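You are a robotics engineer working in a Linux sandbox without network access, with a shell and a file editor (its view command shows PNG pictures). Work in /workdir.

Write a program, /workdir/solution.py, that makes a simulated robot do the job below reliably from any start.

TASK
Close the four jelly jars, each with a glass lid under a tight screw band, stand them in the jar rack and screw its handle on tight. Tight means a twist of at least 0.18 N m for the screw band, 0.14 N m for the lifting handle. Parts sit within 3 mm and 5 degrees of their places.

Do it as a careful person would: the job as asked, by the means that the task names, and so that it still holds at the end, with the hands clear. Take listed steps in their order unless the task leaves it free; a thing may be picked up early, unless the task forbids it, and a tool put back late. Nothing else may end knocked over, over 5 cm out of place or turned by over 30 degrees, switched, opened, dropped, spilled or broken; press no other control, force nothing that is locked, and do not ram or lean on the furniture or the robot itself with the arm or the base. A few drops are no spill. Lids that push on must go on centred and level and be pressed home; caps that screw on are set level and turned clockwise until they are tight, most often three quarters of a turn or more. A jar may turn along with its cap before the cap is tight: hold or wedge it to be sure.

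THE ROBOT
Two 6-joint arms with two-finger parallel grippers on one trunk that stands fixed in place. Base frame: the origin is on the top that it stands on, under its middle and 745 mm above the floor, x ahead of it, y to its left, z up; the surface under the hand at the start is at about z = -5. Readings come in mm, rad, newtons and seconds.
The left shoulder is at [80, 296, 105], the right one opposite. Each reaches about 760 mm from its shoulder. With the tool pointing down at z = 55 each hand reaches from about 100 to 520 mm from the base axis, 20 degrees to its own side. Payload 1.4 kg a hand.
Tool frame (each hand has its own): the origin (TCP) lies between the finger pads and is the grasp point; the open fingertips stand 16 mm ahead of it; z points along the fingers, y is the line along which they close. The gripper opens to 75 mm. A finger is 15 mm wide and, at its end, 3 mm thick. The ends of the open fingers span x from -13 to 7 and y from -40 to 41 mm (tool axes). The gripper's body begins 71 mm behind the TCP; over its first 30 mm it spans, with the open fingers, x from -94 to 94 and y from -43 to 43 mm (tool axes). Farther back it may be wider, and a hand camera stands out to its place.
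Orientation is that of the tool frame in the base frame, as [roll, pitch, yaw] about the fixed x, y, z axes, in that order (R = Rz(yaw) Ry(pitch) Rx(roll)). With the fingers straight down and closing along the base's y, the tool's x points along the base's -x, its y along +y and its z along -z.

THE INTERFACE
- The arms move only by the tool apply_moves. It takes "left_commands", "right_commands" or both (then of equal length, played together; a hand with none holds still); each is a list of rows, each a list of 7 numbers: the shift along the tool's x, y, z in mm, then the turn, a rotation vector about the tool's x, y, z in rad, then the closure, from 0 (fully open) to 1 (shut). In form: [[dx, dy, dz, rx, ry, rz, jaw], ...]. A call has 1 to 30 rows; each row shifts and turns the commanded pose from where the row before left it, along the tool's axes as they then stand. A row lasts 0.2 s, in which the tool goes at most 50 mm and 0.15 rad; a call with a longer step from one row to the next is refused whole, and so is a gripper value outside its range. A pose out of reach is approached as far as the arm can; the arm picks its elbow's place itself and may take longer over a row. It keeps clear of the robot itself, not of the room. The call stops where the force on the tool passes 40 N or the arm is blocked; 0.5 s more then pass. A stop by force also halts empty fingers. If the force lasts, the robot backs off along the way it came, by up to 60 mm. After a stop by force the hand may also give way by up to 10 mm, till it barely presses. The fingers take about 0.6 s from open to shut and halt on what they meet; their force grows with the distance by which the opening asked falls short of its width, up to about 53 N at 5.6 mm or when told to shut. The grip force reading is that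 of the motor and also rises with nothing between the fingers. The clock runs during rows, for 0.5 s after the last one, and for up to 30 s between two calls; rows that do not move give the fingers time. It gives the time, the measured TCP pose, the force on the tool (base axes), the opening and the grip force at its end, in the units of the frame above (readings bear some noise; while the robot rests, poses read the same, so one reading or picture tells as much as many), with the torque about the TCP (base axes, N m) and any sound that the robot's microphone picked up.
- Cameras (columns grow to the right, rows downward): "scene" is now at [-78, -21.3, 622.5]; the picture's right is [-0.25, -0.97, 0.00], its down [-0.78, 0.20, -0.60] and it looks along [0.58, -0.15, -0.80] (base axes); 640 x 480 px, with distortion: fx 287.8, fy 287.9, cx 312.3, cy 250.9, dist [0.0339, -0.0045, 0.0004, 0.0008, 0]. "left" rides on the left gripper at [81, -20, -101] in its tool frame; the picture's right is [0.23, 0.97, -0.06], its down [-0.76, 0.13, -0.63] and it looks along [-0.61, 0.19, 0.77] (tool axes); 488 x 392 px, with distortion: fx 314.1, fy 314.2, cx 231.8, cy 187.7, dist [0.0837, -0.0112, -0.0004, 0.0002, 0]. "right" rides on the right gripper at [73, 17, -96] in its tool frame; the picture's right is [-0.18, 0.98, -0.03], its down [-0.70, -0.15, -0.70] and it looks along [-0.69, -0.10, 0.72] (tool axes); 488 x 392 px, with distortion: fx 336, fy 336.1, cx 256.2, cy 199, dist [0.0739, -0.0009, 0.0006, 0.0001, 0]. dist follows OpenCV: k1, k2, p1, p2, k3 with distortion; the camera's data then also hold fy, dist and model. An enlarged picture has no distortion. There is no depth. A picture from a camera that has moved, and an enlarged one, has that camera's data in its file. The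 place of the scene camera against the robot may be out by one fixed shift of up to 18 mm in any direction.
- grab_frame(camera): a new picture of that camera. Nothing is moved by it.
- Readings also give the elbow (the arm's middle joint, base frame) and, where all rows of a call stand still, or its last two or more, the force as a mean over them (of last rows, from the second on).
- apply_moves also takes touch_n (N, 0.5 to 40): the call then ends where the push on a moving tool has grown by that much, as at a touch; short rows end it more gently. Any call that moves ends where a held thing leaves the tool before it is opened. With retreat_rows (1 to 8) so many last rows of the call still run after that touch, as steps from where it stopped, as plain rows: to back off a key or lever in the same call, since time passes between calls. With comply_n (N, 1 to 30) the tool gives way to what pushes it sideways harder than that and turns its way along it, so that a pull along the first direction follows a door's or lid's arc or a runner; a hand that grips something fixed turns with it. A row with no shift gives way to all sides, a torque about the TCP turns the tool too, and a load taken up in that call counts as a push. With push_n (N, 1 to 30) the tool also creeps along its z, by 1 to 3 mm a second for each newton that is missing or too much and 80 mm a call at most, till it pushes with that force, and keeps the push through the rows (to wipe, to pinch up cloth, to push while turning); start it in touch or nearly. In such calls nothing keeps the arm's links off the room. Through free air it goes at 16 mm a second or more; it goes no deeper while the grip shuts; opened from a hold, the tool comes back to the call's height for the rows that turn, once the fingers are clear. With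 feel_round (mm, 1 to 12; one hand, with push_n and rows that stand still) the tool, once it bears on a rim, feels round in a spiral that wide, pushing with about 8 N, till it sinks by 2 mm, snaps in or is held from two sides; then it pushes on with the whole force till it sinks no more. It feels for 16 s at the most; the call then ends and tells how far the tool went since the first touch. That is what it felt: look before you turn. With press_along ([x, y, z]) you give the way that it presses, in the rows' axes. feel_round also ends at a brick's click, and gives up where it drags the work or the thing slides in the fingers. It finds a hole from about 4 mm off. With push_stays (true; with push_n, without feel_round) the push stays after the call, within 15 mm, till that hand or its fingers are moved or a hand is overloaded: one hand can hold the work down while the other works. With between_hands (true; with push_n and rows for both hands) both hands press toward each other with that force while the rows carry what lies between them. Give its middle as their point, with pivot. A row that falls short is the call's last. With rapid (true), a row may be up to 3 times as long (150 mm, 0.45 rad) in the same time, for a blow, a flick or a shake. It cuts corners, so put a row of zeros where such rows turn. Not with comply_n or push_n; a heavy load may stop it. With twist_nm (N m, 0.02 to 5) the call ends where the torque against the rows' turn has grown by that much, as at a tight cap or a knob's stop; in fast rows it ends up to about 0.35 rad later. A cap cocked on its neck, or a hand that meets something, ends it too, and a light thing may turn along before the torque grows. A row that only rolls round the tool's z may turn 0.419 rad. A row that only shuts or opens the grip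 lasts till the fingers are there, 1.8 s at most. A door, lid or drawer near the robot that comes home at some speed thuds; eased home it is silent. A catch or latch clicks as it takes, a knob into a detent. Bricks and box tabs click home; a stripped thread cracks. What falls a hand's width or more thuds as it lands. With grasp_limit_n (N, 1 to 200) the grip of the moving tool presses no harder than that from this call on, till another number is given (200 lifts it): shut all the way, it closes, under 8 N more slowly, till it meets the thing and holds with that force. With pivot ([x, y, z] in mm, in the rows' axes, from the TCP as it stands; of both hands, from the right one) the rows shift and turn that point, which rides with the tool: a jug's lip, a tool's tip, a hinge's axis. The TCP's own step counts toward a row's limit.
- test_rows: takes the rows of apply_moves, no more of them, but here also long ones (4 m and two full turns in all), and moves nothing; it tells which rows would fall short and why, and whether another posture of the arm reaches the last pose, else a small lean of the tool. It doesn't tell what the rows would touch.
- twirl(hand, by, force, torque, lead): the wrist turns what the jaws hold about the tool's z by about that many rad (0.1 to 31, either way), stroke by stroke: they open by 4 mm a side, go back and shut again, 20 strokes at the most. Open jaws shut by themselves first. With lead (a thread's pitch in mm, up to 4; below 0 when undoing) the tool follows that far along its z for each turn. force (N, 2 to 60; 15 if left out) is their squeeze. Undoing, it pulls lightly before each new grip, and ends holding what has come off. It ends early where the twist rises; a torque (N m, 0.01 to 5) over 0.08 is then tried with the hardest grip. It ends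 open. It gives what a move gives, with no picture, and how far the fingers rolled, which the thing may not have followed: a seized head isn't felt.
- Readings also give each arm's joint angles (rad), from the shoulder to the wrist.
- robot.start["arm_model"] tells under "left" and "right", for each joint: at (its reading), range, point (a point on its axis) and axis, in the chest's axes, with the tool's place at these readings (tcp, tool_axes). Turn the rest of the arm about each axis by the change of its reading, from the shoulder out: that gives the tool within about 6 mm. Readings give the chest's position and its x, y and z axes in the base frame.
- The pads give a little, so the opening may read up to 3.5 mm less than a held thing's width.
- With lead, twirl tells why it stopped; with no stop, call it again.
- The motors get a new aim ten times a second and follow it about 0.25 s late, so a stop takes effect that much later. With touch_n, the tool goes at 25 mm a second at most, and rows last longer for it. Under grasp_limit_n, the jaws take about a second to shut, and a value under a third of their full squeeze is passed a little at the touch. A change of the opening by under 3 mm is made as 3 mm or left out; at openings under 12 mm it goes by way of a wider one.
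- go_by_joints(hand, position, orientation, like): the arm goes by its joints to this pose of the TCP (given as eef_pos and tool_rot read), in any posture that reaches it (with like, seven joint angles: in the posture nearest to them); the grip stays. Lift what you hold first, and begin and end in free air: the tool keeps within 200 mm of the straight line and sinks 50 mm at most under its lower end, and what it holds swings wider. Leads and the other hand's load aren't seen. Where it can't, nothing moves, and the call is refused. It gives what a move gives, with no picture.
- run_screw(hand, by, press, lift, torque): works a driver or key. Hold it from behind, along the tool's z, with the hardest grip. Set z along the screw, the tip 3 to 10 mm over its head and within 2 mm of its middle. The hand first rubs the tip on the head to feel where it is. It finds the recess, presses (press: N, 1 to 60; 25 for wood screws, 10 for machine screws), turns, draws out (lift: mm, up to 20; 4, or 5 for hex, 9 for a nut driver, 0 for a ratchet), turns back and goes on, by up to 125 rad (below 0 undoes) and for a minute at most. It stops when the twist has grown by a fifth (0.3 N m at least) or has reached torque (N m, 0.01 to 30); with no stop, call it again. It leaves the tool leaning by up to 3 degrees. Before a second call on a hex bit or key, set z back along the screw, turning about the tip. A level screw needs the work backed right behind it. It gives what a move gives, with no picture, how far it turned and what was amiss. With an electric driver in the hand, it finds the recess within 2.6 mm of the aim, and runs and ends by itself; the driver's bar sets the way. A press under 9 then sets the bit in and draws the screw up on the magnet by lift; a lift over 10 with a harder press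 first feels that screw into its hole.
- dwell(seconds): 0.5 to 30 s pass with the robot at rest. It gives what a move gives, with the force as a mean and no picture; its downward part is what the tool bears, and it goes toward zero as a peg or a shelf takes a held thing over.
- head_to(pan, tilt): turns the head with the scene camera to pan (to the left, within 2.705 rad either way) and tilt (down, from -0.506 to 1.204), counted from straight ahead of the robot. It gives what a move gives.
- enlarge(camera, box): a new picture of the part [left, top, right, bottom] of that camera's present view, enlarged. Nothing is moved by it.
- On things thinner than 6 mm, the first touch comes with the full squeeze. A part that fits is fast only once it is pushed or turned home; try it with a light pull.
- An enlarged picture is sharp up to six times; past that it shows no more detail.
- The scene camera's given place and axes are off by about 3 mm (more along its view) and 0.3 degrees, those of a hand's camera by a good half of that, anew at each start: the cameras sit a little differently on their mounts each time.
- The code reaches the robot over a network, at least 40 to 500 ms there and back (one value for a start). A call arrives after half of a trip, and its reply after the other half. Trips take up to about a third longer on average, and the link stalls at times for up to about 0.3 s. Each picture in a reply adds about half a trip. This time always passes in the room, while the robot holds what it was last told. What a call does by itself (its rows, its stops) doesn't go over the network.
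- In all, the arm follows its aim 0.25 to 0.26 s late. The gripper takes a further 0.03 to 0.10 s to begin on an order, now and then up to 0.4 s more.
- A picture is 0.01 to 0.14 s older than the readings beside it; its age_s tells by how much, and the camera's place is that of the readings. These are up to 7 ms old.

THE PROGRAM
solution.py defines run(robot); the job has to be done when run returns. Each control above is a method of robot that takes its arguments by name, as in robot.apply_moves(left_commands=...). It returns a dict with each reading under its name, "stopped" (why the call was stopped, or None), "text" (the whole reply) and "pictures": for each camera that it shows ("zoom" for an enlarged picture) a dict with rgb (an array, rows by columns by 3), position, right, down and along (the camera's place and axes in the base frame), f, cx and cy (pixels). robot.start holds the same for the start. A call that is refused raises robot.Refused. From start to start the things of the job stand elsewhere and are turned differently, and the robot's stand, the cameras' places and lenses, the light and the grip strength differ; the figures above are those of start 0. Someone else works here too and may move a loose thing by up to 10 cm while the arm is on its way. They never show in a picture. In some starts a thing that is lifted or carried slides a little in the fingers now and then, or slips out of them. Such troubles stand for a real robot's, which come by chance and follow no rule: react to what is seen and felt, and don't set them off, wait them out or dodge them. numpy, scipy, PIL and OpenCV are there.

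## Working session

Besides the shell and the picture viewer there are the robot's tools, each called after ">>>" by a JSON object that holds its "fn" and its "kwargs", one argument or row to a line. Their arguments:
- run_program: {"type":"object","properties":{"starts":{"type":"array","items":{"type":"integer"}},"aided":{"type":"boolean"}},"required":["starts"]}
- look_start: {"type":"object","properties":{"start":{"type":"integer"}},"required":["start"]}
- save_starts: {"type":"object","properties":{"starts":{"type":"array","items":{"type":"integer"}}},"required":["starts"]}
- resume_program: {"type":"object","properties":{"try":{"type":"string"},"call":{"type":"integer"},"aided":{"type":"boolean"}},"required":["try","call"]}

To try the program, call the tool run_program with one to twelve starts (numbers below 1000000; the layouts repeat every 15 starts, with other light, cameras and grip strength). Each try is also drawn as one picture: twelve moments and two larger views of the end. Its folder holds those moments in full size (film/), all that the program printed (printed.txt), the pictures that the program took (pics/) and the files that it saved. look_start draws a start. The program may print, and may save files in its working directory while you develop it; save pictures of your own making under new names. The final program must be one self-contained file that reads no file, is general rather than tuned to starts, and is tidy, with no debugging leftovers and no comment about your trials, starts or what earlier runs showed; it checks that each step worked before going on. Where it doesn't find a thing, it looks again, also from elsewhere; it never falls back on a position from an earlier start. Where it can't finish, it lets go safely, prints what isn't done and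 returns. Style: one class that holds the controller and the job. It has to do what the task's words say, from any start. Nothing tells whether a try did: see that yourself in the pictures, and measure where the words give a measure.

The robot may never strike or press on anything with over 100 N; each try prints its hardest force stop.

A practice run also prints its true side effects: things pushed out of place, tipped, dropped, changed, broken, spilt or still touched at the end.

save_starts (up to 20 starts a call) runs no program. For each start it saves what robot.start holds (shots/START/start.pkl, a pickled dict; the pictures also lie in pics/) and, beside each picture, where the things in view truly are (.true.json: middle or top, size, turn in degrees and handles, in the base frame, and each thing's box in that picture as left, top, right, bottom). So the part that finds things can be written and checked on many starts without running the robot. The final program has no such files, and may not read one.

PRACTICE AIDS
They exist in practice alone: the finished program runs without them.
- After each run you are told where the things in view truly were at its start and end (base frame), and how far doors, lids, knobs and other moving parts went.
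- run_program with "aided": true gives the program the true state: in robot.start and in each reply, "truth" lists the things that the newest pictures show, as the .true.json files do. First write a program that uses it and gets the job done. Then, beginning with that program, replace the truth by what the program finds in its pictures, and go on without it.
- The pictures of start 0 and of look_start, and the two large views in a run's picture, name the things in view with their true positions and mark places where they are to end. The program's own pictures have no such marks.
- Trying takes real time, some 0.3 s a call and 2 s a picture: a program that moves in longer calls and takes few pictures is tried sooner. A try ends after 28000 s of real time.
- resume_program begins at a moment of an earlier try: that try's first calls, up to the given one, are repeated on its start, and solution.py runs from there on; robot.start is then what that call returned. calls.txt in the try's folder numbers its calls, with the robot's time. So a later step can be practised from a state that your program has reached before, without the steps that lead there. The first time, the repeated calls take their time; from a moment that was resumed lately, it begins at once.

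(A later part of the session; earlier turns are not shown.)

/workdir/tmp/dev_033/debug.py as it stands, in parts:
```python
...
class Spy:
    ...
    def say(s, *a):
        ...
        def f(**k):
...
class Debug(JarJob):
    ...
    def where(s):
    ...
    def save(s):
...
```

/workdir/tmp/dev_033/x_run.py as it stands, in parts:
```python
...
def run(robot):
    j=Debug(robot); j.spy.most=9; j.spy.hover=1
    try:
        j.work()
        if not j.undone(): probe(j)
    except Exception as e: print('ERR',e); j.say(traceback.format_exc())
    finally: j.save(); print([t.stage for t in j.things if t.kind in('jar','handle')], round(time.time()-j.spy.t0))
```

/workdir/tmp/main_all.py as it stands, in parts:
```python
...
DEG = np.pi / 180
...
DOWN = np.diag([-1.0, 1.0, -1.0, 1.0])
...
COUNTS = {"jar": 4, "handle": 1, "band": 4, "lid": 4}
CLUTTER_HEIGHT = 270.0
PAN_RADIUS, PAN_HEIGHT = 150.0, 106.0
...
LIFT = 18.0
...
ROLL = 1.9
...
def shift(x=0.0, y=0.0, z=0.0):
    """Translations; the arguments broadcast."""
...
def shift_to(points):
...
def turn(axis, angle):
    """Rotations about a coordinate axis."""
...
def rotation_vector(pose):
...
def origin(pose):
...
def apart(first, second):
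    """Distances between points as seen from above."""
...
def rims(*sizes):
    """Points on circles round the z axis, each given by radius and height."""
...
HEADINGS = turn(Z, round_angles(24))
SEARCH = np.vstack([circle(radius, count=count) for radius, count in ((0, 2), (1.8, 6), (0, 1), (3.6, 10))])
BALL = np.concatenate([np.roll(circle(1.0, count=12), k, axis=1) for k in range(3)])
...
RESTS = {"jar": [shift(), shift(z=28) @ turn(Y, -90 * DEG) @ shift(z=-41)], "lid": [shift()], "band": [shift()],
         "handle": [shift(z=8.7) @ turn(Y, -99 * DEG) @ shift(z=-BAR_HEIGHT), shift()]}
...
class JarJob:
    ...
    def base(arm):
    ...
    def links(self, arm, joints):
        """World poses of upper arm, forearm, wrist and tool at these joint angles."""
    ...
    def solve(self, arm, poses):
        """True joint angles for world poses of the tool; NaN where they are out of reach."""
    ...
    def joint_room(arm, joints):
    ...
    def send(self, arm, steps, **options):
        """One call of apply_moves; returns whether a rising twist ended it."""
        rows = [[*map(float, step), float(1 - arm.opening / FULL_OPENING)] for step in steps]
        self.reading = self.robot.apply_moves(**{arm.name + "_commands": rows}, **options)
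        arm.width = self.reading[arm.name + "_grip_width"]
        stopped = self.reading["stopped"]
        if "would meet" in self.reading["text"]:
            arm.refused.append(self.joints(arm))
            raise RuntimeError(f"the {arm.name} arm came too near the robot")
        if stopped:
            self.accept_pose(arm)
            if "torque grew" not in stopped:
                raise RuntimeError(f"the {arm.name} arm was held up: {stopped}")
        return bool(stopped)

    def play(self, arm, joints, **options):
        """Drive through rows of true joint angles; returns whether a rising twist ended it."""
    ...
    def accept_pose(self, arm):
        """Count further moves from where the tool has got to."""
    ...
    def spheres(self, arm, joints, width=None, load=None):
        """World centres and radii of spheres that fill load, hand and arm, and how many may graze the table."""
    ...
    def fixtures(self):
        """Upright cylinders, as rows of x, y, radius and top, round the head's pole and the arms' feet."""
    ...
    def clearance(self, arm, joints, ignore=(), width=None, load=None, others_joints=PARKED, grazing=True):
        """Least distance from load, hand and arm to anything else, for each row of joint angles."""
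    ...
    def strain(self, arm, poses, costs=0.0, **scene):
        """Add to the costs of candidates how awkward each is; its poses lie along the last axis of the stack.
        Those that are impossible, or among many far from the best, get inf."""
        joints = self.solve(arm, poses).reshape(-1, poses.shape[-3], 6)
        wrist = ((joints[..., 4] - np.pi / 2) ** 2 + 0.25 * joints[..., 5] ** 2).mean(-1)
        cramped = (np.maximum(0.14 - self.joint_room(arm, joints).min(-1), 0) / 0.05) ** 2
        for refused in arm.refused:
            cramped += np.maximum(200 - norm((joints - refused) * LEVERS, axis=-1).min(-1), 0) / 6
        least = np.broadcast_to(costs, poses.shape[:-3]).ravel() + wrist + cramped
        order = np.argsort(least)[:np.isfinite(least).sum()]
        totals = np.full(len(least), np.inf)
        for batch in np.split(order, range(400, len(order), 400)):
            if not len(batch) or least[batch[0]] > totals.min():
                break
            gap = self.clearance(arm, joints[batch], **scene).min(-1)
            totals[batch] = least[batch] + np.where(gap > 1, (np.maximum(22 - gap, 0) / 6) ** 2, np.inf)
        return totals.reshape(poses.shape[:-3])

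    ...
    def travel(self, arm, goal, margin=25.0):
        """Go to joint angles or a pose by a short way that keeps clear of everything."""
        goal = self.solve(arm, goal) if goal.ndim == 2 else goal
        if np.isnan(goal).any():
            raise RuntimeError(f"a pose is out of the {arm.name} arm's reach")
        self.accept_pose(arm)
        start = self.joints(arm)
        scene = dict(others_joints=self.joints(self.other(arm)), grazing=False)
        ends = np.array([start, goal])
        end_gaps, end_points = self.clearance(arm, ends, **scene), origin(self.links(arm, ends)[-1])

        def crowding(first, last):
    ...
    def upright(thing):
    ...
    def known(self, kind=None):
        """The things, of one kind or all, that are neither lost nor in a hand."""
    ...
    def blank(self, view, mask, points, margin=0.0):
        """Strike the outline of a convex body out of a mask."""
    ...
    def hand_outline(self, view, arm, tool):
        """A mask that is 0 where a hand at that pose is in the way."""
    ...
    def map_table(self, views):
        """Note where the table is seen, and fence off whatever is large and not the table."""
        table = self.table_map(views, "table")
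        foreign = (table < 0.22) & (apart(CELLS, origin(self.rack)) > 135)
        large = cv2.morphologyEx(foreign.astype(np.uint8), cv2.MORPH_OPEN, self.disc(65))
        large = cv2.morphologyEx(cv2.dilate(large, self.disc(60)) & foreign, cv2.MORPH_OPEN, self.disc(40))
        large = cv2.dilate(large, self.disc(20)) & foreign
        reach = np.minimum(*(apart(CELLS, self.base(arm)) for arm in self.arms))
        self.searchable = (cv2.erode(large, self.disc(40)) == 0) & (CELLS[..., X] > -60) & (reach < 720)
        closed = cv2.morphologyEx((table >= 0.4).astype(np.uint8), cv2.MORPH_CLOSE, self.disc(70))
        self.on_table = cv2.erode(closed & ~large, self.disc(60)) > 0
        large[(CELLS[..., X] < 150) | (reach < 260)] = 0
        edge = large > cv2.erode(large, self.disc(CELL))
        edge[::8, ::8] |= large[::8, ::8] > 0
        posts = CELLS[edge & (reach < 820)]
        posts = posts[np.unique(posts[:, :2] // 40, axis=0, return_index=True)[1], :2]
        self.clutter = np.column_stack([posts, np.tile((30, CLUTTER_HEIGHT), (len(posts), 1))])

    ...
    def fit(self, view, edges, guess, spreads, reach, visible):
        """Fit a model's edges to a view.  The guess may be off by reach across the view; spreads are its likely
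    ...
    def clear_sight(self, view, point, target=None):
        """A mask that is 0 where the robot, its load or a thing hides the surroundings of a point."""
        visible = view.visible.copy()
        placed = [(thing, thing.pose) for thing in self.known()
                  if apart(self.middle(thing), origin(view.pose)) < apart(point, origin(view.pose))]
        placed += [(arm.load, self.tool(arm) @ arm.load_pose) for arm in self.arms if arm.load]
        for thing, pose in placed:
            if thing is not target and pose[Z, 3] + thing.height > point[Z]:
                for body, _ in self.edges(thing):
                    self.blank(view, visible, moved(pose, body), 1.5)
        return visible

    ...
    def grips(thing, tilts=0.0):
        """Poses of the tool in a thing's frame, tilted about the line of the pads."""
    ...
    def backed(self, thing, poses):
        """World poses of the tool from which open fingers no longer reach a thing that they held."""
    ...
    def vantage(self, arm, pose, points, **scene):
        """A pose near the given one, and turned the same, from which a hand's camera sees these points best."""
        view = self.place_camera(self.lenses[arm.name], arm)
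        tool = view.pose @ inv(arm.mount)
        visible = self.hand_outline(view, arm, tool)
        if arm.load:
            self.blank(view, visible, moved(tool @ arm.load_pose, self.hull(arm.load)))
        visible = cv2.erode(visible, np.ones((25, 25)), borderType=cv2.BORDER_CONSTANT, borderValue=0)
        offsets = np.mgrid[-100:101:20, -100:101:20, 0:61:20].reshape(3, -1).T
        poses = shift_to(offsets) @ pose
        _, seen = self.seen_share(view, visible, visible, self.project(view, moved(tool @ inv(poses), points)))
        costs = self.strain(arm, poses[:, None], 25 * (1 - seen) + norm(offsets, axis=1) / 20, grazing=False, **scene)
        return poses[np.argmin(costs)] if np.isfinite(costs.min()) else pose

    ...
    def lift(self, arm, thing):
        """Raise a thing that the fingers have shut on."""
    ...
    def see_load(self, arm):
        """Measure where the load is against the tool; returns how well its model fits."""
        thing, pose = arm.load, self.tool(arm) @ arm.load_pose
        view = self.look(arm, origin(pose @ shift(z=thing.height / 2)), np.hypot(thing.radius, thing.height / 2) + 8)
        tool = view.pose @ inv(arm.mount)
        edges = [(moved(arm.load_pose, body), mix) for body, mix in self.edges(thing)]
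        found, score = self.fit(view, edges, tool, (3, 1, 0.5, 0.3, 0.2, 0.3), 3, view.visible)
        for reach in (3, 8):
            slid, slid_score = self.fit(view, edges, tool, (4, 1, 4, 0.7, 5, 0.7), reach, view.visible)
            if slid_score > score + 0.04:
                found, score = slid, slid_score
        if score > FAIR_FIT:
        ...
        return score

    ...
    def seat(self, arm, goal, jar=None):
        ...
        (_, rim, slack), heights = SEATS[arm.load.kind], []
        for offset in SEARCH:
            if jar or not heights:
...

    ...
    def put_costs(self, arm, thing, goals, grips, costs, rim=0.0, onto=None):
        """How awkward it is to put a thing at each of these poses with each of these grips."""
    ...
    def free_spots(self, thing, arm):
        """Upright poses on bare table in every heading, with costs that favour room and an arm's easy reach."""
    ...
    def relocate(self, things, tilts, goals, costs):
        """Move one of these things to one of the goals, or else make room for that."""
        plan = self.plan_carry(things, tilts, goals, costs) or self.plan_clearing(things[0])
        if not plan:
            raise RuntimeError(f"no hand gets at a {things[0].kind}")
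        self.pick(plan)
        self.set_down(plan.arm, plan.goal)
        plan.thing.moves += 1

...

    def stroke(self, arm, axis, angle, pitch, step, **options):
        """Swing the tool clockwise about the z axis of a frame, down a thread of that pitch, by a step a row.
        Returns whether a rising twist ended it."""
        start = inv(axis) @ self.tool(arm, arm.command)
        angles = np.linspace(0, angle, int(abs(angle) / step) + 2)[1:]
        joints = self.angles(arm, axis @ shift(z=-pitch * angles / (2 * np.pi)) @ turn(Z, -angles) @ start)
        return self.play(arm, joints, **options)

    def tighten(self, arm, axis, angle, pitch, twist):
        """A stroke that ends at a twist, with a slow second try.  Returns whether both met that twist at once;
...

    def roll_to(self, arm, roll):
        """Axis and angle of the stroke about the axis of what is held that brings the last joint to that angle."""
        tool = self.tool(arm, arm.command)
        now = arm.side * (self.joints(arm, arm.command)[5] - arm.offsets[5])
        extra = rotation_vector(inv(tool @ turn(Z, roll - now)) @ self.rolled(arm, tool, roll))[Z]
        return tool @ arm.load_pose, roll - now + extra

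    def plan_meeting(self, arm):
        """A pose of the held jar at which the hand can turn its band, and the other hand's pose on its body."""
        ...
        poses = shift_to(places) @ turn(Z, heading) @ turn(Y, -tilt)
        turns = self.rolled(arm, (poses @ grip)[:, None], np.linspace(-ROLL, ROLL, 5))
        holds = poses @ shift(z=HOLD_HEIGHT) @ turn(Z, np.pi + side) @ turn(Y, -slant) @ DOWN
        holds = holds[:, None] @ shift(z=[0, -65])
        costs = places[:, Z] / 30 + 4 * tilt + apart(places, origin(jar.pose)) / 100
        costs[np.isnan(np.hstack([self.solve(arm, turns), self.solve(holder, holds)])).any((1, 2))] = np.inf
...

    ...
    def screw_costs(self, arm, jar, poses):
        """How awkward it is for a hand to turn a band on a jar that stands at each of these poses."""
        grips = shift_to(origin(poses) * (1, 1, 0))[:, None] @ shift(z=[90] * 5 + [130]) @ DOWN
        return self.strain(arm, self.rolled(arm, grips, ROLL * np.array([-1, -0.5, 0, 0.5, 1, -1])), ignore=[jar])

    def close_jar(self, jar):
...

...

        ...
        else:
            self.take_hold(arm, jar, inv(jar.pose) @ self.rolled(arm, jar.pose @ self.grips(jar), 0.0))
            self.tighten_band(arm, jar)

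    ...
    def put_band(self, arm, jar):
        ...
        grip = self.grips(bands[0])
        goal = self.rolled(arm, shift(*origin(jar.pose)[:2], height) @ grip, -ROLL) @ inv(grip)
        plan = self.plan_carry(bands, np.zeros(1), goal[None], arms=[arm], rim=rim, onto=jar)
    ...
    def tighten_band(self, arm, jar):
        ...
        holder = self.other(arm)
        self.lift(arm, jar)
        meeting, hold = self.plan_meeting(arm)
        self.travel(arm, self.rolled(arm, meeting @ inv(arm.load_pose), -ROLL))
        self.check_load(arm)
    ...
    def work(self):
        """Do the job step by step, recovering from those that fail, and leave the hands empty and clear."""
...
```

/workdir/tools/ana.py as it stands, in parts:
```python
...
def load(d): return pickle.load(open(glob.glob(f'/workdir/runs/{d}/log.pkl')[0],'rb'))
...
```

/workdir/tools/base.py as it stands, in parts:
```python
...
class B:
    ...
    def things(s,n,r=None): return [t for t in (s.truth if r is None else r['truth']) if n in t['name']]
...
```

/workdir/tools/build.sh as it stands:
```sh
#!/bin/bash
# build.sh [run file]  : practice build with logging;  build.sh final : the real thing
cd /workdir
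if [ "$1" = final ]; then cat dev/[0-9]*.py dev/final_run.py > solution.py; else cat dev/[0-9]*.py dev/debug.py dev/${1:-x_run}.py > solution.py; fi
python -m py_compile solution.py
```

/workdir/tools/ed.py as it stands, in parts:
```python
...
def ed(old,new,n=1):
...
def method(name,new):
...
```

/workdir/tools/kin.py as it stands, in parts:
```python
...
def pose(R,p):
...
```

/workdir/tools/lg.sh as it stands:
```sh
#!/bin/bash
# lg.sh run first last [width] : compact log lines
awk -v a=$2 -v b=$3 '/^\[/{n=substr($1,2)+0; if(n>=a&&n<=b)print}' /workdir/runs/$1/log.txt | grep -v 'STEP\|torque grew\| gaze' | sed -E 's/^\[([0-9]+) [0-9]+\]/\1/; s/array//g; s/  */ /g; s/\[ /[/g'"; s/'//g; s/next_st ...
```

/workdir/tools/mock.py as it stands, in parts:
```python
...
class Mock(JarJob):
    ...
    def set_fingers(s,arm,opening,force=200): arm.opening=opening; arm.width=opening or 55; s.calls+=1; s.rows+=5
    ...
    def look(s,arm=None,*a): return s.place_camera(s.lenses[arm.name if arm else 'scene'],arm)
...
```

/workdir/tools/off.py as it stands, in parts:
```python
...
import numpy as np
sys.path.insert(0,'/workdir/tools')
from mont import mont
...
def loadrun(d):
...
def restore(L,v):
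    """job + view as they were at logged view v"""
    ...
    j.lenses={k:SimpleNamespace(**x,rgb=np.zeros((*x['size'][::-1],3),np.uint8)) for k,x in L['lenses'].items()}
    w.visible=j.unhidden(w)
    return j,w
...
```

```bash
cd /workdir && python - <<'EOF'
import sys; sys.path.insert(0,'tools')
from ed import *
method('rolled','''
    def roll(self, arm, poses):
        """The last motor's angle, counted clockwise, at poses of the tool."""
        return arm.side * (self.angles(arm, poses)[..., 5] - arm.offsets[5])

    def rolled(self, arm, axes, grip, roll):
        """Poses of the tool for a grip in frames that are turned about their z axes till the roll is as given."""
        for _ in range(4):
            axes = axes @ turn(Z, self.roll(arm, axes @ grip) - roll)
        return axes @ grip
''')
method('stroke','''
    def stroke(self, arm, axis, angle, pitch, step, **options):
        """Swing the tool clockwise about the z axis of a frame, down a thread of that pitch, by a step a row and
        no farther than the arm can.  Returns whether a rising twist ended it."""
        start = inv(axis) @ self.tool(arm, arm.command)
        angles = np.linspace(0, angle, int(abs(angle) / step) + 2)[1:]
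        joints = self.angles(arm, axis @ shift(z=-pitch * angles / (2 * np.pi)) @ turn(Z, -angles) @ start)
        return self.play(arm, joints[np.minimum.accumulate(self.joint_room(arm, joints)) > 0], **options)
''')
method('roll_to','''
    def roll_to(self, arm, roll):
        """Axis and angle of the stroke about the load's axis that ends at that roll."""
        tool = self.tool(arm, arm.command)
        axis, rough = tool @ arm.load_pose, roll - self.roll(arm, tool)
        end = self.rolled(arm, axis, inv(arm.load_pose), roll) @ arm.load_pose
        return axis, rough - rotation_vector(turn(Z, rough) @ inv(axis) @ end)[Z]
''')
ed("self.rolled(arm, (poses @ grip)[:, None], np.linspace(-ROLL, ROLL, 5))","self.rolled(arm, poses[:, None], grip, np.linspace(-ROLL, ROLL, 5))")
ed('''        grips = shift_to(origin(poses) * (1, 1, 0))[:, None] @ shift(z=[90] * 5 + [130]) @ DOWN
        return self.strain(arm, self.rolled(arm, grips, ROLL * np.array([-1, -0.5, 0, 0.5, 1, -1])), ignore=[jar])''',
'''        axes = shift_to(origin(poses) * (1, 1, 0))[:, None] @ shift(z=[100] * 5 + [130])
        return self.strain(arm, self.rolled(arm, axes, DOWN, ROLL * np.array([-1, -0.5, 0, 0.5, 1, -1])), ignore=[jar])''')
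ed("self.rolled(arm, jar.pose @ self.grips(jar), 0.0)","self.rolled(arm, jar.pose, self.grips(jar), 0.0)")
ed("self.rolled(arm, shift(*origin(jar.pose)[:2], height) @ grip, -ROLL)","self.rolled(arm, shift(*origin(jar.pose)[:2], height), grip, -ROLL)")
ed("self.rolled(arm, meeting @ inv(arm.load_pose), -ROLL)","self.rolled(arm, meeting, inv(arm.load_pose), -ROLL)")
ed('''        self.lift(arm, jar)
        meeting, hold''','''        self.lift(arm, jar)
        self.see_load(arm)
        meeting, hold''')
ed("costs = places[:, Z] / 30 + 4 * tilt + apart(places, origin(jar.pose)) / 100","costs = (places[:, Z] + np.maximum(200 - places[:, X], 0)) / 30 + 4 * tilt + apart(places, origin(jar.pose)) / 100")
ed('''        if stopped:
            self.accept_pose(arm)
            if "torque grew" not in stopped:''','''        if stopped:
            self.accept_pose(arm)
            if "torque grew" not in stopped:''')
ed('''        stopped = self.reading["stopped"]
''','''        short = "out of reach" in self.reading["text"] and np.any(steps)
        stopped = self.reading["stopped"] or short and "out of reach"
''')
ed('''        cramped = (np.maximum(0.14 - self.joint_room(arm, joints).min(-1), 0) / 0.05) ** 2
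''','''        room = self.joint_room(arm, joints).min(-1)
        cramped = (np.maximum(0.14 - room, 0) / 0.05) ** 2 + np.maximum(0.045 - room, 0) / 0.003
''')
ed('''        goal = self.solve(arm, goal) if goal.ndim == 2 else goal
        if np.isnan(goal).any():''','''        goal = self.angles(arm, goal) if goal.ndim == 2 else goal
        if self.joint_room(arm, goal) < 0:''')
ed("for offset in SEARCH:","for offset in SEARCH[:9 if jar else None]:")
ed('''        if not plan:
            raise RuntimeError(f"no hand gets at a {things[0].kind}")''','''        if not plan:
            posts = (apart(self.clutter, origin(things[0].pose)) < 200) & (self.clutter[:, 2] <= FENCE_MARGIN)
            self.clutter[posts, 2] *= 0.65
            raise RuntimeError(f"no hand gets at a {things[0].kind}")''')
ed('''"""Move one of these things to one of the goals, or else make room for that."""''','''"""Move one of these things to one of the goals, or else make room for that: by moving a neighbour, or by
        narrowing the margin of the fence near it."""''')
ed("np.tile((30, CLUTTER_HEIGHT)","np.tile((FENCE_MARGIN, CLUTTER_HEIGHT)")
ed("CLUTTER_HEIGHT = 270.0","CLUTTER_HEIGHT, FENCE_MARGIN = 270.0, 30.0")
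method('unhidden','''
    def unhidden(self, view, point=None):
        """A mask that is 0 where the robot shows, or only those parts of it that may be in front of a point."""
        mask, eye = np.minimum(*(self.hand_outline(view, arm, self.tool(arm)) for arm in self.arms)), origin(view.pose)
        point = np.full(3, np.inf) if point is None else point
        for x, y, radius, top in self.fixtures():
            if apart((x, y), eye) - radius < apart(point, eye):
                self.blank(view, mask, rims((radius, 0), (radius, top)) + (x, y, 0))
        for arm in self.arms:
            centres, radii, _ = self.spheres(arm, self.joints(arm), load=(None, None))
            upper = np.vstack([self.base(arm) + (15, 0, 0) + 42 * BALL, centres[-1] + 46 * BALL])
            parts = [centre + 1.15 * radius * BALL for centre, radius in zip(centres, radii)
                     if radius >= 20 and norm(centre - eye) > 170]
            for part in [upper] + parts:
                if norm(part - eye, axis=1).min() < norm(point - eye):
                    self.blank(view, mask, part)
        return mask
''')
ed("        visible = view.visible.copy()\n        placed =","        visible = self.unhidden(view, point) if target else view.visible.copy()\n        placed =")
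ed('''        found, score = self.fit(view, edges, tool, (3, 1, 0.5, 0.3, 0.2, 0.3), 3, view.visible)''','''        visible = self.hand_outline(view, arm, tool)
        found, score = self.fit(view, edges, tool, (3, 1, 0.5, 0.3, 0.2, 0.3), 3, visible)''')
ed("(4, 1, 4, 0.7, 5, 0.7), reach, view.visible)","(4, 1, 4, 0.7, 5, 0.7), reach, visible)")
EOF
cd tools; python seats3.py band '033*' | cut -c1-100 | tr '\n' '|'; echo; grep -h 'fit aim' ../runs/033*/log.txt | grep -c .; python - <<'EOF'
from off import *
for d in sorted(glob.glob('/workdir/runs/033*')):
    L=loadrun(d.split('/')[-1]); out=[]; V=L['views']
    for v,u in zip(V,V[1:]):
        if v['where'].endswith('tighten_band/check_load/see_load') or v['where'].endswith('put_band/seat/aim/check_load/see_load'):
            a=[a for a in u['state']['arms'] if a.name==v['name']][0]
            g=inv(a.load_pose); out.append(f"{'M' if 'tighten' in v['where'] else 'a'}{np.arcsin(g[2,0])/DEG:.0f}/{g[2,3]:.0f}")
    print(d[-2:],*out)
EOF
```

```text
70 132: 80.3(-1,1,51)|70 226: 78.1(1,0,49)|70 352: 78.6(0,0,48)|70 467: 79.6(0,1,51)|71 209: 80.1(-1,-2,52)|71 286: 79.8(0,0,51)|71 384: 80.3(-1,0,51)|71 488: 77.3(1,1,48)|72 162: 77.3(1,-1,48)|72 239: 78.0(0,0,49)|72 340: 77.5(0,-1,48)|72 439: 80.1(0,-3,52)|73 152: 81.5(-1,2,51)|73 255: 78.9(0,1,48)|73 353: 80.7(1,0,51)|73 746: 80.8(-3,0,51)|74 143: 76.6(0,1,49)|74 248: 75.8(0,0,49)|74 347: 78.9(2,1,51)|74 450: 80.5(-1,-1,52)|75 123: 79.1(0,2,51)|75 221: 76.2(0,0,49)|75 321: 76.0(0,0,49)|75 421: 80.9(3,0,52)|76 120: 78.9(-1,-2,51)|76 299: 75.9(-1,0,48)|76 380: 77.1(0,-1,49)|76 480: 77.3(0,0,48)|77 136: 76.7(1,0,49)|77 223: 75.9(-1,0,49)|77 313: 77.2(0,0,49)|77 415: 76.4(0,0,49)|78 185: 77.7(2,0,49)|78 364: 76.5(0,1,49)|78 450: 78.4(1,-1,48)|78 542: 80.8(1,0,49)|80 142: 80.6(0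,-2,51)|80 225: 81.4(0,-1,51)|80 367: 82.4(1,1,52)|80 485: 82.6(-2,2,51)|
164
70 a1/24 M3/97 a4/20 M-0/85 a-0/20 M4/93 a0/18 M0/92
71 a0/19 a0/18 a0/18 M1/92 a0/19 M3/92 a0/19 M2/93 a0/18 M2/92
72 a-2/18 M4/90 a-0/20 M3/92 a-0/17 M3/90 a-0/20 M1/93
73 a0/19 M2/93 a1/18 M4/92 a0/19 M2/93 a0/19 M1/92
74 a1/18 M3/91 a-0/19 M0/92 a0/17 M1/89 a0/18 M4/91
75 a-0/19 M1/91 a1/21 M2/95 a1/20 M3/93 a5/23 M9/98
76 a1/21 M1/98 M0/86 a1/18 M2/90 a0/17 M2/90 a0/17 M1/90
77 a0/20 M6/93 a1/20 M5/93 a1/18 M4/91 a0/19 M4/92
78 a0/19 M8/96 M1/87 a-0/19 M3/93 a4/19 M10/93 a3/24 M5/97
80 a0/19 M1/92 a0/19 M1/98 M0/86 a0/19 M1/92 a0/19 M2/92
```

```bash
cd /workdir && cat > dev/x_drop.py <<'EOF'
class Dropper(Debug):
    def lift(s,arm,thing):
        super().lift(arm,thing); s.spy.armed=s.spy.rng.random()<.3 and s.spy.drops<7
    def play(s,arm,joints,**k):
        if arm.load and s.spy.armed and 'travel' in s.where() and len(joints)>5:
            s.spy.armed=False; s.spy.drops+=1; n=int(s.spy.rng.integers(1,min(len(joints)-3,12))); kind=arm.load.kind+str(arm.load.stage)
            c=arm.given_foot@inv(arm.foot)@s.links(arm,joints[:n+3]-arm.offsets)[-1]; st=inv(np.concatenate([[arm.command],c[:-1]]))@c; arm.command=c[-1]
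            rows=[[*map(float,r),1.0 if i<n else 1-(arm.width+5)/75] for i,r in enumerate(np.hstack([origin(st),rotation_vector(st)]))]
            s.reading=s.robot.apply_moves(**{arm.name+'_commands':rows}); s.accept_pose(arm); s.set_fingers(arm,0); s.robot.dwell(seconds=2); s.look()
            s.say('DROP',kind,origin(s.links(arm,joints[n])[-1]),[(t['name'].split()[-1],t['centre'],t['tilt']) for t in s.spy.truth if t['tilt']>5 and 'leaf' not in t['name']])
            raise RuntimeError('drop '+kind)
        return super().play(arm,joints,**k)
    def note(s,e):
        s.say('SETBACK', e, [f.name for f in traceback.extract_tb(e.__traceback__)][1:]); s.spy.setbacks = vars(s.spy).get('setbacks', 0) + 1
        if s.spy.setbacks > s.spy.most: raise KeyError('enough')
def run(robot):
    j=Dropper(robot); j.spy.most=16; j.spy.drops=0; j.spy.armed=False; j.spy.rng=np.random.default_rng(int(abs(sum(robot.start['left_eef_pos']))*10))
    try: j.work()
    except Exception as e: print('ERR',e); j.say(traceback.format_exc())
    finally: j.save(); print([t.stage for t in j.things if t.kind in('jar','handle')], j.spy.drops)
EOF
sed -i 's/; j.spy.hover=1//' dev/x_run.py; tools/build.sh x_drop; cd tools; python mock.py '[12,5]' | sed -E 's/ +/ /g'
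```

```text
12 Lj>5:4 Lj>40:10 Ll0:0 Lb0:1 M[239 248 59]23 Ll15:3 Lb0:1 M[311 187 79]13 Lj>20:7 Rl10:0 Lb0:1 M[222 75 52]30 Ll10:3 Lb0:1 M[263 223 86]14 Lh>63:22 Lj5:0 Lj5:0 Lj5:0 Lj5:0 Lh15:1 lS70/25 lS90/25 | sim 709s cpu 19s jar z/tilt [171. 1.]
5 Rl0:0 Rb0:1 M[209 -47 42]27 Rl0:0 Rb0:1 M[ 211 -160 78]17 Rj>25:9 Rl25:2 Rb>10:6 Lb0:1 M[269 168 52]31 Rl0:0 Rb>40:15 Rb0:1 M[ 361 -219 80]14 Rh>69:13 Rh>59:5 Rj0:0 Rj0:0 Rj0:0 Rj0:1 Rh10:1 rS200/0 | sim 769s cpu 33s jar z/tilt [168. 0.]
```

>>> {"fn": "run_program", "kwargs": {
  "starts": [79,81,82,83,84,87],
  "aided": true
}}

```text
start 79: the program ran to its end; ended at 901 s after 525 calls; force stops 0; side effects: none; picture: runs/034_start79/film.png
truly, at the start (base frame, mm): jar rack middle [352.0, -196.0, 64.0], turned 81.0 degrees; quince jelly jar middle [167.0, 6.0, 40.0], turned 95.0 degrees; quince jelly jar middle [255.0, 80.0, 40.0], turned -70.0 degrees; glass lid middle [405.0, -698.0, 6.0], turned 39.0 degrees; quince jelly jar middle [194.0, 138.0, 40.0], turned 60.0 degrees; glass lid middle [197.0, -525.0, 6.0], turned -144.0 degrees; quince jelly jar middle [379.0, 42.0, 40.0], turned -95.0 degrees; screw band middle [267.0, -675.0, 9.0], turned -45.0 degrees; screw band middle [400.0, -504.0, 9.0], turned 6.0 degrees; screw band middle [423.0, -416.0, 9.0], turned -167.0 degrees; screw band middle [171.0, -607.0, 9.0], turned -3.0 degrees; lifting handle middle [313.0, 178.0, 9.0], turned -77.0 degrees; water bath pot middle [634.0, 276.0, 90.0], turned -112.0 degrees; leaflet middle [671.0, -186.0, 131.0], turned -82.0 degrees; copper preserving pan middle [682.0, -627.0, 52.0], turned -54.0 degrees
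truly, at the end (base frame, mm): jar rack middle [352.0, -196.0, 64.0], turned 81.0 degrees; quince jelly jar middle [181.0, -54.0, 40.0], turned 174.0 degrees; glass lid middle [181.0, -55.0, 82.0], turned 141.0 degrees; quince jelly jar middle [186.0, -596.0, 40.0], turned -80.0 degrees; glass lid middle [364.0, -649.0, 6.0], turned 43.0 degrees; quince jelly jar middle [408.0, -87.0, 44.0], turned 18.0 degrees; quince jelly jar middle [294.0, -506.0, 40.0], turned -170.0 degrees; glass lid middle [251.0, -427.0, 6.0], turned -113.0 degrees; screw band middle [367.0, -587.0, 9.0], turned -9.0 degrees; screw band middle [400.0, -504.0, 9.0], turned 6.0 degrees; screw band middle [186.0, -596.0, 82.0], turned 134.0 degrees; screw band middle [181.0, -54.0, 82.0], turned 177.0 degrees; lifting handle middle [313.0, 178.0, 9.0], turned -77.0 degrees
Not done: 2 jar(s) not closed tight, 4 jar(s) not in the rack, 1 handle not screwed on tight.
[3, 0, 3, 0, 0] 6

start 81: the program ran to its end; ended at 1216 s after 682 calls; force stops 0; side effects: none; picture: runs/034_start81/film.png
truly, at the start (base frame, mm): jar rack middle [265.0, 339.0, 61.0], turned -82.0 degrees; quince jelly jar middle [264.0, 627.0, 37.0], turned -78.0 degrees; glass lid middle [361.0, 69.0, 3.0], turned 171.0 degrees; quince jelly jar middle [50.0, 578.0, 37.0], turned 41.0 degrees; glass lid middle [198.0, -73.0, 3.0], turned -158.0 degrees; quince jelly jar middle [129.0, 814.0, 37.0], turned 171.0 degrees; glass lid middle [296.0, 21.0, 3.0], turned -23.0 degrees; quince jelly jar middle [180.0, 722.0, 37.0], turned -103.0 degrees; glass lid middle [374.0, -64.0, 3.0], turned -37.0 degrees; screw band middle [118.0, 49.0, 6.0], turned -139.0 degrees; screw band middle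 [249.0, 131.0, 6.0], turned 44.0 degrees; screw band middle [340.0, 202.0, 6.0], turned -99.0 degrees; screw band middle [117.0, 141.0, 6.0], turned -62.0 degrees; lifting handle middle [248.0, 547.0, 6.0], turned -4.0 degrees; leaflet middle [598.0, 398.0, 128.0], turned -69.0 degrees; copper preserving pan middle [674.0, -55.0, 49.0], turned -62.0 degrees
truly, at the end (base frame, mm): jar rack middle [265.0, 339.0, 61.0], turned -82.0 degrees; quince jelly jar middle [165.0, 573.0, 23.0], turned 74.0 degrees; glass lid middle [230.0, 135.0, 79.0], turned -113.0 degrees; quince jelly jar middle [230.0, 134.0, 37.0], turned 36.0 degrees; glass lid middle [194.0, -54.0, 3.0], turned -157.0 degrees; glass lid middle [296.0, 21.0, 3.0], turned -23.0 degrees; quince jelly jar middle [180.0, 722.0, 37.0], turned -103.0 degrees; screw band middle [118.0, 49.0, 6.0], turned -139.0 degrees; screw band middle [230.0, 134.0, 79.0], turned 110.0 degrees; screw band middle [120.0, 588.0, 21.0], turned 71.0 degrees; screw band middle [117.0, 141.0, 6.0], turned -62.0 degrees; lifting handle middle [252.0, 557.0, 6.0], turned 6.0 degrees
Not done: 3 jar(s) not closed tight, 4 jar(s) not in the rack, 1 handle not screwed on tight.
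[0, 3, 0, 0, 0] 2

start 82: the program ran to its end; ended at 944 s after 587 calls; force stops 0; side effects: none; picture: runs/034_start82/film.png
truly, at the start (base frame, mm): jar rack middle [350.0, 220.0, 60.0], turned -85.0 degrees; quince jelly jar middle [335.0, 652.0, 36.0], turned -151.0 degrees; glass lid middle [342.0, -238.0, 2.0], turned -24.0 degrees; quince jelly jar middle [198.0, 418.0, 36.0], turned -9.0 degrees; glass lid middle [363.0, 68.0, 2.0], turned 120.0 degrees; quince jelly jar middle [552.0, 522.0, 36.0], turned -138.0 degrees; glass lid middle [428.0, -33.0, 2.0], turned -74.0 degrees; quince jelly jar middle [481.0, 450.0, 36.0], turned -107.0 degrees; glass lid middle [183.0, 159.0, 2.0], turned -33.0 degrees; screw band middle [147.0, 67.0, 5.0], turned 51.0 degrees; screw band middle [277.0, -103.0, 5.0], turned -7.0 degrees; screw band middle [460.0, 56.0, 5.0], turned -6.0 degrees; screw band middle [91.0, -74.0, 5.0], turned 57.0 degrees; lifting handle middle [284.0, 442.0, 5.0], turned -95.0 degrees; copper preserving pan middle [558.0, -220.0, 48.0], turned -111.0 degrees
truly, at the end (base frame, mm): jar rack middle [350.0, 220.0, 60.0], turned -85.0 degrees; quince jelly jar middle [335.0, 652.0, 36.0], turned -151.0 degrees; glass lid middle [342.0, -238.0, 2.0], turned -24.0 degrees; quince jelly jar middle [180.0, 551.0, 36.0], turned 110.0 degrees; glass lid middle [179.0, 552.0, 78.0], turned -14.0 degrees; quince jelly jar middle [216.0, -76.0, 36.0], turned 117.0 degrees; glass lid middle [215.0, -77.0, 78.0], turned 61.0 degrees; quince jelly jar middle [394.0, 401.0, 36.0], turned 41.0 degrees; glass lid middle [393.0, 400.0, 78.0], turned 140.0 degrees; screw band middle [212.0, -199.0, 5.0], turned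 119.0 degrees; screw band middle [245.0, -319.0, 5.0], turned 98.0 degrees; screw band middle [180.0, 551.0, 78.0], turned 176.0 degrees; screw band middle [394.0, 401.0, 78.0], turned 86.0 degrees; lifting handle middle [284.0, 442.0, 5.0], turned -95.0 degrees
Not done: 2 jar(s) not closed tight, 4 jar(s) not in the rack, 1 handle not screwed on tight.
[0, 3, 1, 3, 0] 5

start 83: the program ran to its end; ended at 992 s after 568 calls; force stops 0; side effects: none; picture: runs/034_start83/film.png
truly, at the start (base frame, mm): jar rack middle [368.0, 201.0, 57.0], turned -23.0 degrees; quince jelly jar middle [213.0, 293.0, 33.0], turned 47.0 degrees; glass lid middle [98.0, -16.0, -1.0], turned -16.0 degrees; quince jelly jar middle [350.0, 460.0, 33.0], turned 27.0 degrees; glass lid middle [158.0, -290.0, -1.0], turned 170.0 degrees; quince jelly jar middle [152.0, 69.0, 33.0], turned -168.0 degrees; glass lid middle [235.0, -64.0, -1.0], turned 160.0 degrees; quince jelly jar middle [210.0, 534.0, 33.0], turned 67.0 degrees; glass lid middle [45.0, -130.0, -1.0], turned -133.0 degrees; screw band middle [360.0, 41.0, 2.0], turned -106.0 degrees; screw band middle [364.0, -89.0, 2.0], turned 134.0 degrees; screw band middle [299.0, -173.0, 2.0], turned -171.0 degrees; screw band middle [250.0, 11.0, 2.0], turned -34.0 degrees; lifting handle middle [482.0, 341.0, 2.0], turned -91.0 degrees; copper preserving pan middle [519.0, -278.0, 45.0], turned -49.0 degrees; leaflet middle [629.0, 130.0, 124.0], turned -89.0 degrees
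truly, at the end (base frame, mm): jar rack middle [368.0, 201.0, 57.0], turned -23.0 degrees; quince jelly jar middle [226.0, 399.0, 33.0], turned 133.0 degrees; glass lid middle [225.0, 399.0, 75.0], turned 55.0 degrees; quince jelly jar middle [434.0, 444.0, 19.0], turned 96.0 degrees; glass lid middle [158.0, -290.0, -1.0], turned 170.0 degrees; quince jelly jar middle [167.0, 126.0, 33.0], turned -32.0 degrees; glass lid middle [168.0, 127.0, 75.0], turned -103.0 degrees; quince jelly jar middle [210.0, 534.0, 33.0], turned 67.0 degrees; glass lid middle [477.0, 449.0, 18.0], turned 96.0 degrees; screw band middle [167.0, 126.0, 75.0], turned -52.0 degrees; screw band middle [480.0, 449.0, 19.0], turned -84.0 degrees; screw band middle [299.0, -173.0, 2.0], turned -171.0 degrees; screw band middle [226.0, 399.0, 75.0], turned 31.0 degrees; lifting handle middle [482.0, 341.0, 2.0], turned -91.0 degrees
Not done: 2 jar(s) not closed tight, 4 jar(s) not in the rack, 1 handle not screwed on tight.
[3, 3, 0, 2, 0] 3

start 84: the program ran to its end; ended at 1084 s after 584 calls; force stops 0; side effects: none; picture: runs/034_start84/film.png
truly, at the start (base frame, mm): jar rack middle [259.0, -221.0, 64.0], turned -101.0 degrees; quince jelly jar middle [151.0, 129.0, 39.0], turned -8.0 degrees; quince jelly jar middle [133.0, -25.0, 39.0], turned 144.0 degrees; glass lid middle [203.0, -765.0, 6.0], turned 74.0 degrees; quince jelly jar middle [268.0, 43.0, 39.0], turned 140.0 degrees; glass lid middle [211.0, -410.0, 6.0], turned 133.0 degrees; quince jelly jar middle [416.0, 39.0, 39.0], turned -150.0 degrees; glass lid middle [410.0, -465.0, 6.0], turned 62.0 degrees; screw band middle [17.0, -450.0, 9.0], turned 119.0 degrees; screw band middle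 [47.0, -584.0, 9.0], turned 141.0 degrees; screw band middle [281.0, -763.0, 9.0], turned 145.0 degrees; screw band middle [320.0, -425.0, 9.0], turned 1.0 degrees; lifting handle middle [443.0, -91.0, 9.0], turned 30.0 degrees; leaflet middle [591.0, -276.0, 131.0], turned -98.0 degrees; water bath pot middle [589.0, 162.0, 89.0], turned -77.0 degrees
truly, at the end (base frame, mm): jar rack middle [259.0, -221.0, 64.0], turned -101.0 degrees; quince jelly jar middle [151.0, 129.0, 39.0], turned -8.0 degrees; glass lid middle [268.0, 44.0, 82.0], turned 75.0 degrees; quince jelly jar middle [167.0, -20.0, 39.0], turned 169.0 degrees; quince jelly jar middle [268.0, 43.0, 39.0], turned 140.0 degrees; glass lid middle [166.0, -20.0, 82.0], turned -89.0 degrees; quince jelly jar middle [167.0, -493.0, 39.0], turned 90.0 degrees; glass lid middle [410.0, -465.0, 6.0], turned 62.0 degrees; screw band middle [146.0, -608.0, 9.0], turned -122.0 degrees; screw band middle [167.0, -20.0, 82.0], turned -98.0 degrees; screw band middle [267.0, 96.0, 23.0], turned -130.0 degrees; screw band middle [348.0, -337.0, 9.0], turned 19.0 degrees; lifting handle middle [443.0, -91.0, 9.0], turned 30.0 degrees
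Not done: 3 jar(s) not closed tight, 4 jar(s) not in the rack, 1 handle not screwed on tight.
[3, 1, 0, 0, 0] 5

start 87: the program ran to its end; ended at 284 s after 213 calls; force stops 0; side effects: none; picture: runs/034_start87/film.png
truly, at the start (base frame, mm): jar rack middle [385.0, 250.0, 56.0], turned -104.0 degrees; quince jelly jar middle [140.0, 425.0, 31.0], turned 40.0 degrees; glass lid middle [398.0, 83.0, -2.0], turned -91.0 degrees; quince jelly jar middle [467.0, 599.0, 31.0], turned 115.0 degrees; glass lid middle [195.0, 93.0, -2.0], turned -153.0 degrees; quince jelly jar middle [226.0, 493.0, 31.0], turned 91.0 degrees; glass lid middle [147.0, 234.0, -2.0], turned 34.0 degrees; quince jelly jar middle [535.0, 483.0, 31.0], turned 63.0 degrees; glass lid middle [294.0, -222.0, -2.0], turned 56.0 degrees; screw band middle [364.0, -51.0, 1.0], turned -98.0 degrees; screw band middle [161.0, -34.0, 1.0], turned 173.0 degrees; screw band middle [325.0, 71.0, 1.0], turned 144.0 degrees; screw band middle [391.0, 16.0, 1.0], turned -87.0 degrees; lifting handle middle [512.0, 405.0, 1.0], turned -21.0 degrees; copper preserving pan middle [599.0, -252.0, 43.0], turned -101.0 degrees; leaflet middle [697.0, 270.0, 123.0], turned -88.0 degrees
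truly, at the end (base frame, mm): jar rack middle [385.0, 250.0, 56.0], turned -104.0 degrees; quince jelly jar middle [131.0, 524.0, 18.0], turned -7.0 degrees; glass lid middle [398.0, 83.0, -2.0], turned -91.0 degrees; quince jelly jar middle [467.0, 599.0, 31.0], turned 115.0 degrees; glass lid middle [195.0, 93.0, -2.0], turned -153.0 degrees; quince jelly jar middle [347.0, 458.0, 31.0], turned 106.0 degrees; glass lid middle [147.0, 234.0, -2.0], turned 34.0 degrees; quince jelly jar middle [535.0, 483.0, 31.0], turned 63.0 degrees; glass lid middle [294.0, -222.0, -2.0], turned 56.0 degrees; screw band middle [364.0, -51.0, 1.0], turned -98.0 degrees; screw band middle [161.0, -34.0, 1.0], turned 173.0 degrees; screw band middle [325.0, 71.0, 1.0], turned 144.0 degrees; screw band middle [391.0, 16.0, 1.0], turned -87.0 degrees; lifting handle middle [512.0, 405.0, 1.0], turned -21.0 degrees
Not done: 4 jar(s) not closed tight, 4 jar(s) not in the rack, 1 handle not screwed on tight.
[0, 0, 0, 0, 0] 1
```

```bash
cd /workdir/runs; for r in 034*; do echo $r; grep 'DROP\|SETBACK' $r/log.txt | grep -v 'SETBACK drop' | sed -E "s/'//g; s/next_step, //g; s/\.0//g; s/\(handle, \[[^]]*\], 99\),? ?//; s/^\[([0-9]+) [0-9]+\]/\1/; s/ +/ /g; s/SETBACK //" | uniq -f1 -c | sed -E 's/^ +//' | cut -c1-190; done
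```

```text
034_start79
1 112 DROP lid0 [ 238.7 -416.2 71.1] []
1 140 DROP lid0 [ 197.8 -516.3 142.4] []
1 192 DROP band0 [ 375.8 -547.6 87.8] []
1 312 DROP lid0 [ 367. -635.3 105. ] []
1 338 DROP lid0 [ 347.3 -626. 94.5] []
1 443 DROP jar0 [403.8 -94.9 116.5] [(jar, [408, -87, 44], 12), ]
6 458 no hand gets at a jar [stand_up, relocate]
034_start81
1 123 DROP lid0 [183.3 -28.2 191.5] []
1 290 a straight move is out of the left arms reach [close_jar, put_band, tighten_band, lift, lift, straight]
1 328 DROP jar2 [254.6 523.3 170.4] [(jar, [165, 573, 23], 91), (lid, [120, 587, 20], 91), (band, [120, 588, 21], 91), ]
1 494 a jar or something near it isnt where it was [stand_up, relocate, pick, take_hold, locate]
2 548 there is no free way for the right arm [search, travel]
1 676 there is no free way for the right arm [search, park, travel]
1 678 there is no free way for the right arm [recover, clear_hands, park, travel]
2 680 there is no free way for the right arm [clear_hands, park, travel]
034_start82
1 115 DROP band0 [189.6 103.1 79.7] [(band, [141, 68, 5], 180), ]
1 147 DROP band0 [358.3 -0.7 150.1] [(band, [141, 68, 5], 180), (band, [378, -58, 5], 180), ]
1 369 DROP band0 [301.1 -33.7 97. ] []
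1 396 DROP band0 [136.1 61.7 43.9] [(band, [143, 67, 5], 180), ]
1 449 a band doesnt go down into its place [close_jar, put_band, seat]
1 485 DROP band0 [294.6 -40.5 135.9] []
1 531 a band doesnt go down into its place [close_jar, put_band, seat]
1 538 something is in the way under a band [recover, clear_hands, put_aside, set_down]
1 576 a band doesnt go down into its place [close_jar, put_band, seat]
034_start83
1 110 DROP band0 [243.6 15.3 53. ] []
1 207 DROP lid0 [170.8 -82.8 73.6] []
1 365 DROP jar2 [361.5 454.7 197.8] [(jar, [434, 444, 19], 90), (lid, [477, 449, 18], 90), (band, [480, 449, 19], 90), ]
6 500 no hand gets at a jar [stand_up, relocate]
034_start84
1 120 DROP lid0 [ 248.1 -560.6 234.4] []
1 238 a lid or something near it isnt where it was [close_jar, put_lid, pick, take_hold, locate]
1 287 DROP band0 [ 355.1 -305.5 139. ] []
1 313 DROP band0 [ 19. -451.8 87.6] []
1 353 there is no free way for the right arm [close_jar, put_band, bring, relocate, set_down, travel]
1 406 DROP band0 [301. 143.6 96.7] []
1 434 DROP band0 [256.5 169.3 96.7] [(band, [286, 143, 24], 90), ]
1 515 a band is nowhere to be seen [search]
1 549 something is in the way under a band [close_jar, put_band, bring, relocate, set_down]
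3 556 something is in the way under a band [recover, clear_hands, put_aside, set_down]
1 574 something is in the way under a band [clear_hands, put_aside, set_down]
034_start87
1 93 DROP jar0 [124.4 453.1 87.9] [(jar, [131, 524, 18], 90), ]
7 132 no hand gets at a jar [stand_up, relocate]
```

```bash
cd /workdir
cd tools; ./lg.sh 034_start87 93 133 170 | cut -c1-170 | tail -14;  ./lg.sh 034_start79 443 459 170 | tail -6; python fits.py 034_start87:$(./lg.sh 034_start87 93 133 | grep ' fit' | tail -1 | cut -d' ' -f1) 034_start79:$(./lg.sh 034_start79 443 459 | grep ' fit' | tail -1 | cut -d' ' -f1) 034_start83:$(./lg.sh 034_start83 365 500 | grep ' fit' | tail -1 | cut -d' ' -f1)
```

```text
109 fit identify [-45. -359.7 28.6] d [3.4 -1.1 0.6] [-0. 0.2 5. ] 0.38 
110 fit identify [158. -469.7 30.7] d [-16.7 7.1 2.7] [0. -0. 5.1] 0.28 
111 fit identify [162.3 -452.9 39.7] d [12.3 3.8 -1.3] [0.1 0.2 0. ] 0.20 
114 fit identify [136.6 521.4 29.6] d [-10.4 0.1 1.6] [0. 0. -1.6] 0.31 jar[131, 524, 18]y-7t90
114 fit identify [134.8 513.8 29.7] d [18.2 0.3 1.7] [-0. -0. 0.2] 0.62 jar[131, 524, 18]y-7t90
114 stock True jar[135.9 519.9 28.5]
116 plan stand_up/relocate None 0.4s
116 plan stand_up/relocate/plan_clearing (left, jar, ([227., 489., 1.]), ([350., 460., 0.]), tilt, 0, cost, 1.6) 0.6s
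118 fit locate [228.2 492.6 40.8] d [0.8 3.4 -0.8] [0.4 -0.3 0. ] 0.80 jar[226, 493, 31]y91t0
123 grasp left F[-0.7 -1.1 -0.6] T[-0.02, 0.03, 0.01] w55.1
126 fit set_down [348.5 457. 64. ] d [-0.8 0. 1.4] [-0.1 -0.3 -0. ] 0.73 jar[345, 459, 49]y106t0
128 press {} [349.4 456.7 8.3] -> [350.2 456.7 -2. ] F[-1.6 -0.9 3.9] T[0.04, 0.07, 0.0] w55.1 None
132 plan stand_up/relocate None 0.4s
132 SETBACK no hand gets at a jar [stand_up, relocate]
443 DROP jar0 [403.8 -94.9 116.5] [(jar, [408.0, -87.0, 44.0], 12), (handle, [313.0, 178.0, 9.0], 99)]
443 SETBACK drop jar0 [close_jar, relocate, set_down, travel, follow, play]
452 fit identify [405.2 -80.6 30.9] d [-3.7 0.6 2.9] [-0. 0.8 2. ] 0.60 jar[408, -87, 44]y18t12
452 stock True jar[412.1 -80.7 28.9]
458 plan stand_up/relocate None 0.3s
458 SETBACK no hand gets at a jar [stand_up, relocate]
```

View /workdir/tmp/m.png

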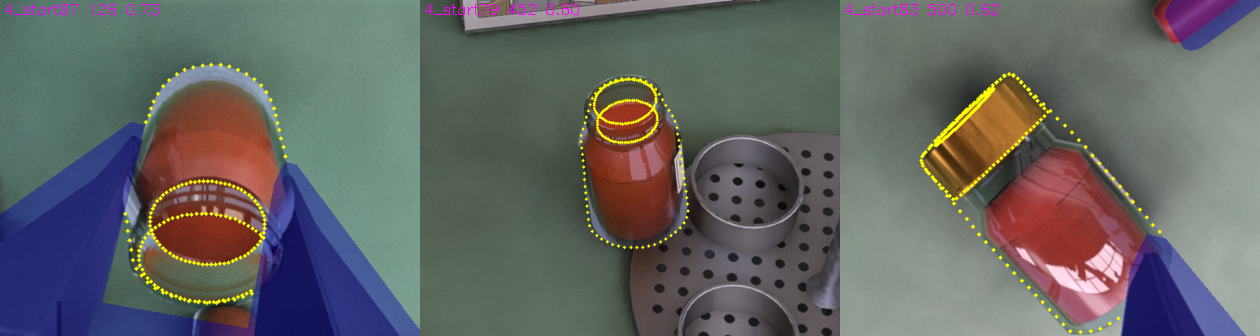

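```bash
cd /workdir && cat > tmp/ly.py <<'EOF'
import sys; sys.path.insert(0,'/workdir/tools')
from off import *
np.set_printoptions(precision=1)
for r,n in(('034_start87',132),('034_start83',510)):
  L=loadrun(r); v=[v for v in L['views'] if v['n']<=n][-1]; j,w=restore(L,v); h=[t for t in j.known('jar') if not j.upright(t)][0]; a=j.arms[0]
  print(h.pose[:3].round(2).tolist(),h.stage)
  tilts = np.array([-129, -114, -99, -84, -69, -59,  -51, 55, 64, 84, 99, 114, 129, 144]) * DEG
  grips=j.grips(h,tilts); P=(h.pose@HEADINGS[::12])[:,None]@grips
  st=np.stack([P,j.backed(h,P),shift(z=LIFT)@P],-3); q=j.angles(a,st); down=P[...,Z,Z]<0
  print(np.broadcast_to(tilts/DEG,down.shape)[down]); print(j.joint_room(a,q).min(-1)[down]); print(j.clearance(a,q,ignore=[h],width=75).min(-1)[down])
  spots,costs=j.free_spots(h,a); print('stand',j.put_costs(a,h,spots,grips,0).min(0)); print('lie',j.put_costs(a,h,spots@RESTS['jar'][1],grips,0).min(0))
EOF
python tmp/ly.py
```

```text
[[0.0, 0.99, 0.12, 130.99], [0.0, -0.12, 0.99, 479.19], [1.0, -0.0, -0.0, 28.54]] 0
[-129. -114.  -99.  -84.  -69.  -59.  -51.   55.   64.   84.   99.  114.  129.  144.]
[-0.7 -0.8 -0.8 -0.9 -0.9 -1.  -1.  -0.3 -0.1  0.2  0.5  0.4  0.2 -0. ]
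[-13.4  30.6  38.1  37.3  37.2  37.7  38.3  31.3  40.   37.9  37.2  36.   14.8   4.5]
stand [ inf  inf  inf  inf  inf  7.   0.7  0.  10.4  inf  inf  inf  inf  inf]
lie [inf inf  0.  0.  0.  0.  0. inf inf inf inf inf inf inf]
[[-0.01, 0.09, 1.0, 404.15], [-0.0, -1.0, 0.09, 438.7], [1.0, 0.0, 0.01, 27.0]] 2
[-129. -114.  -99.  -84.  -69.  -59.  -51.   55.   64.   84.   99.  114.  129.  144.]
[-0.9 -0.8 -0.8 -0.9 -0.9 -1.  -1.  -0.7 -0.6 -0.4  0.1  0.6  0.9  0.5]
[ 24.7  26.6  14.3  -6.6  -8.6  -3.6  -4.1  -2.9  -4.9 -18.1   5.3  26.2  26.5   0.3]
stand [inf inf inf inf inf 1.1 1.  0.  0.1 inf inf inf inf inf]
lie [inf inf 0.1 0.  0.  0.  0.  inf inf inf inf inf inf inf]
```

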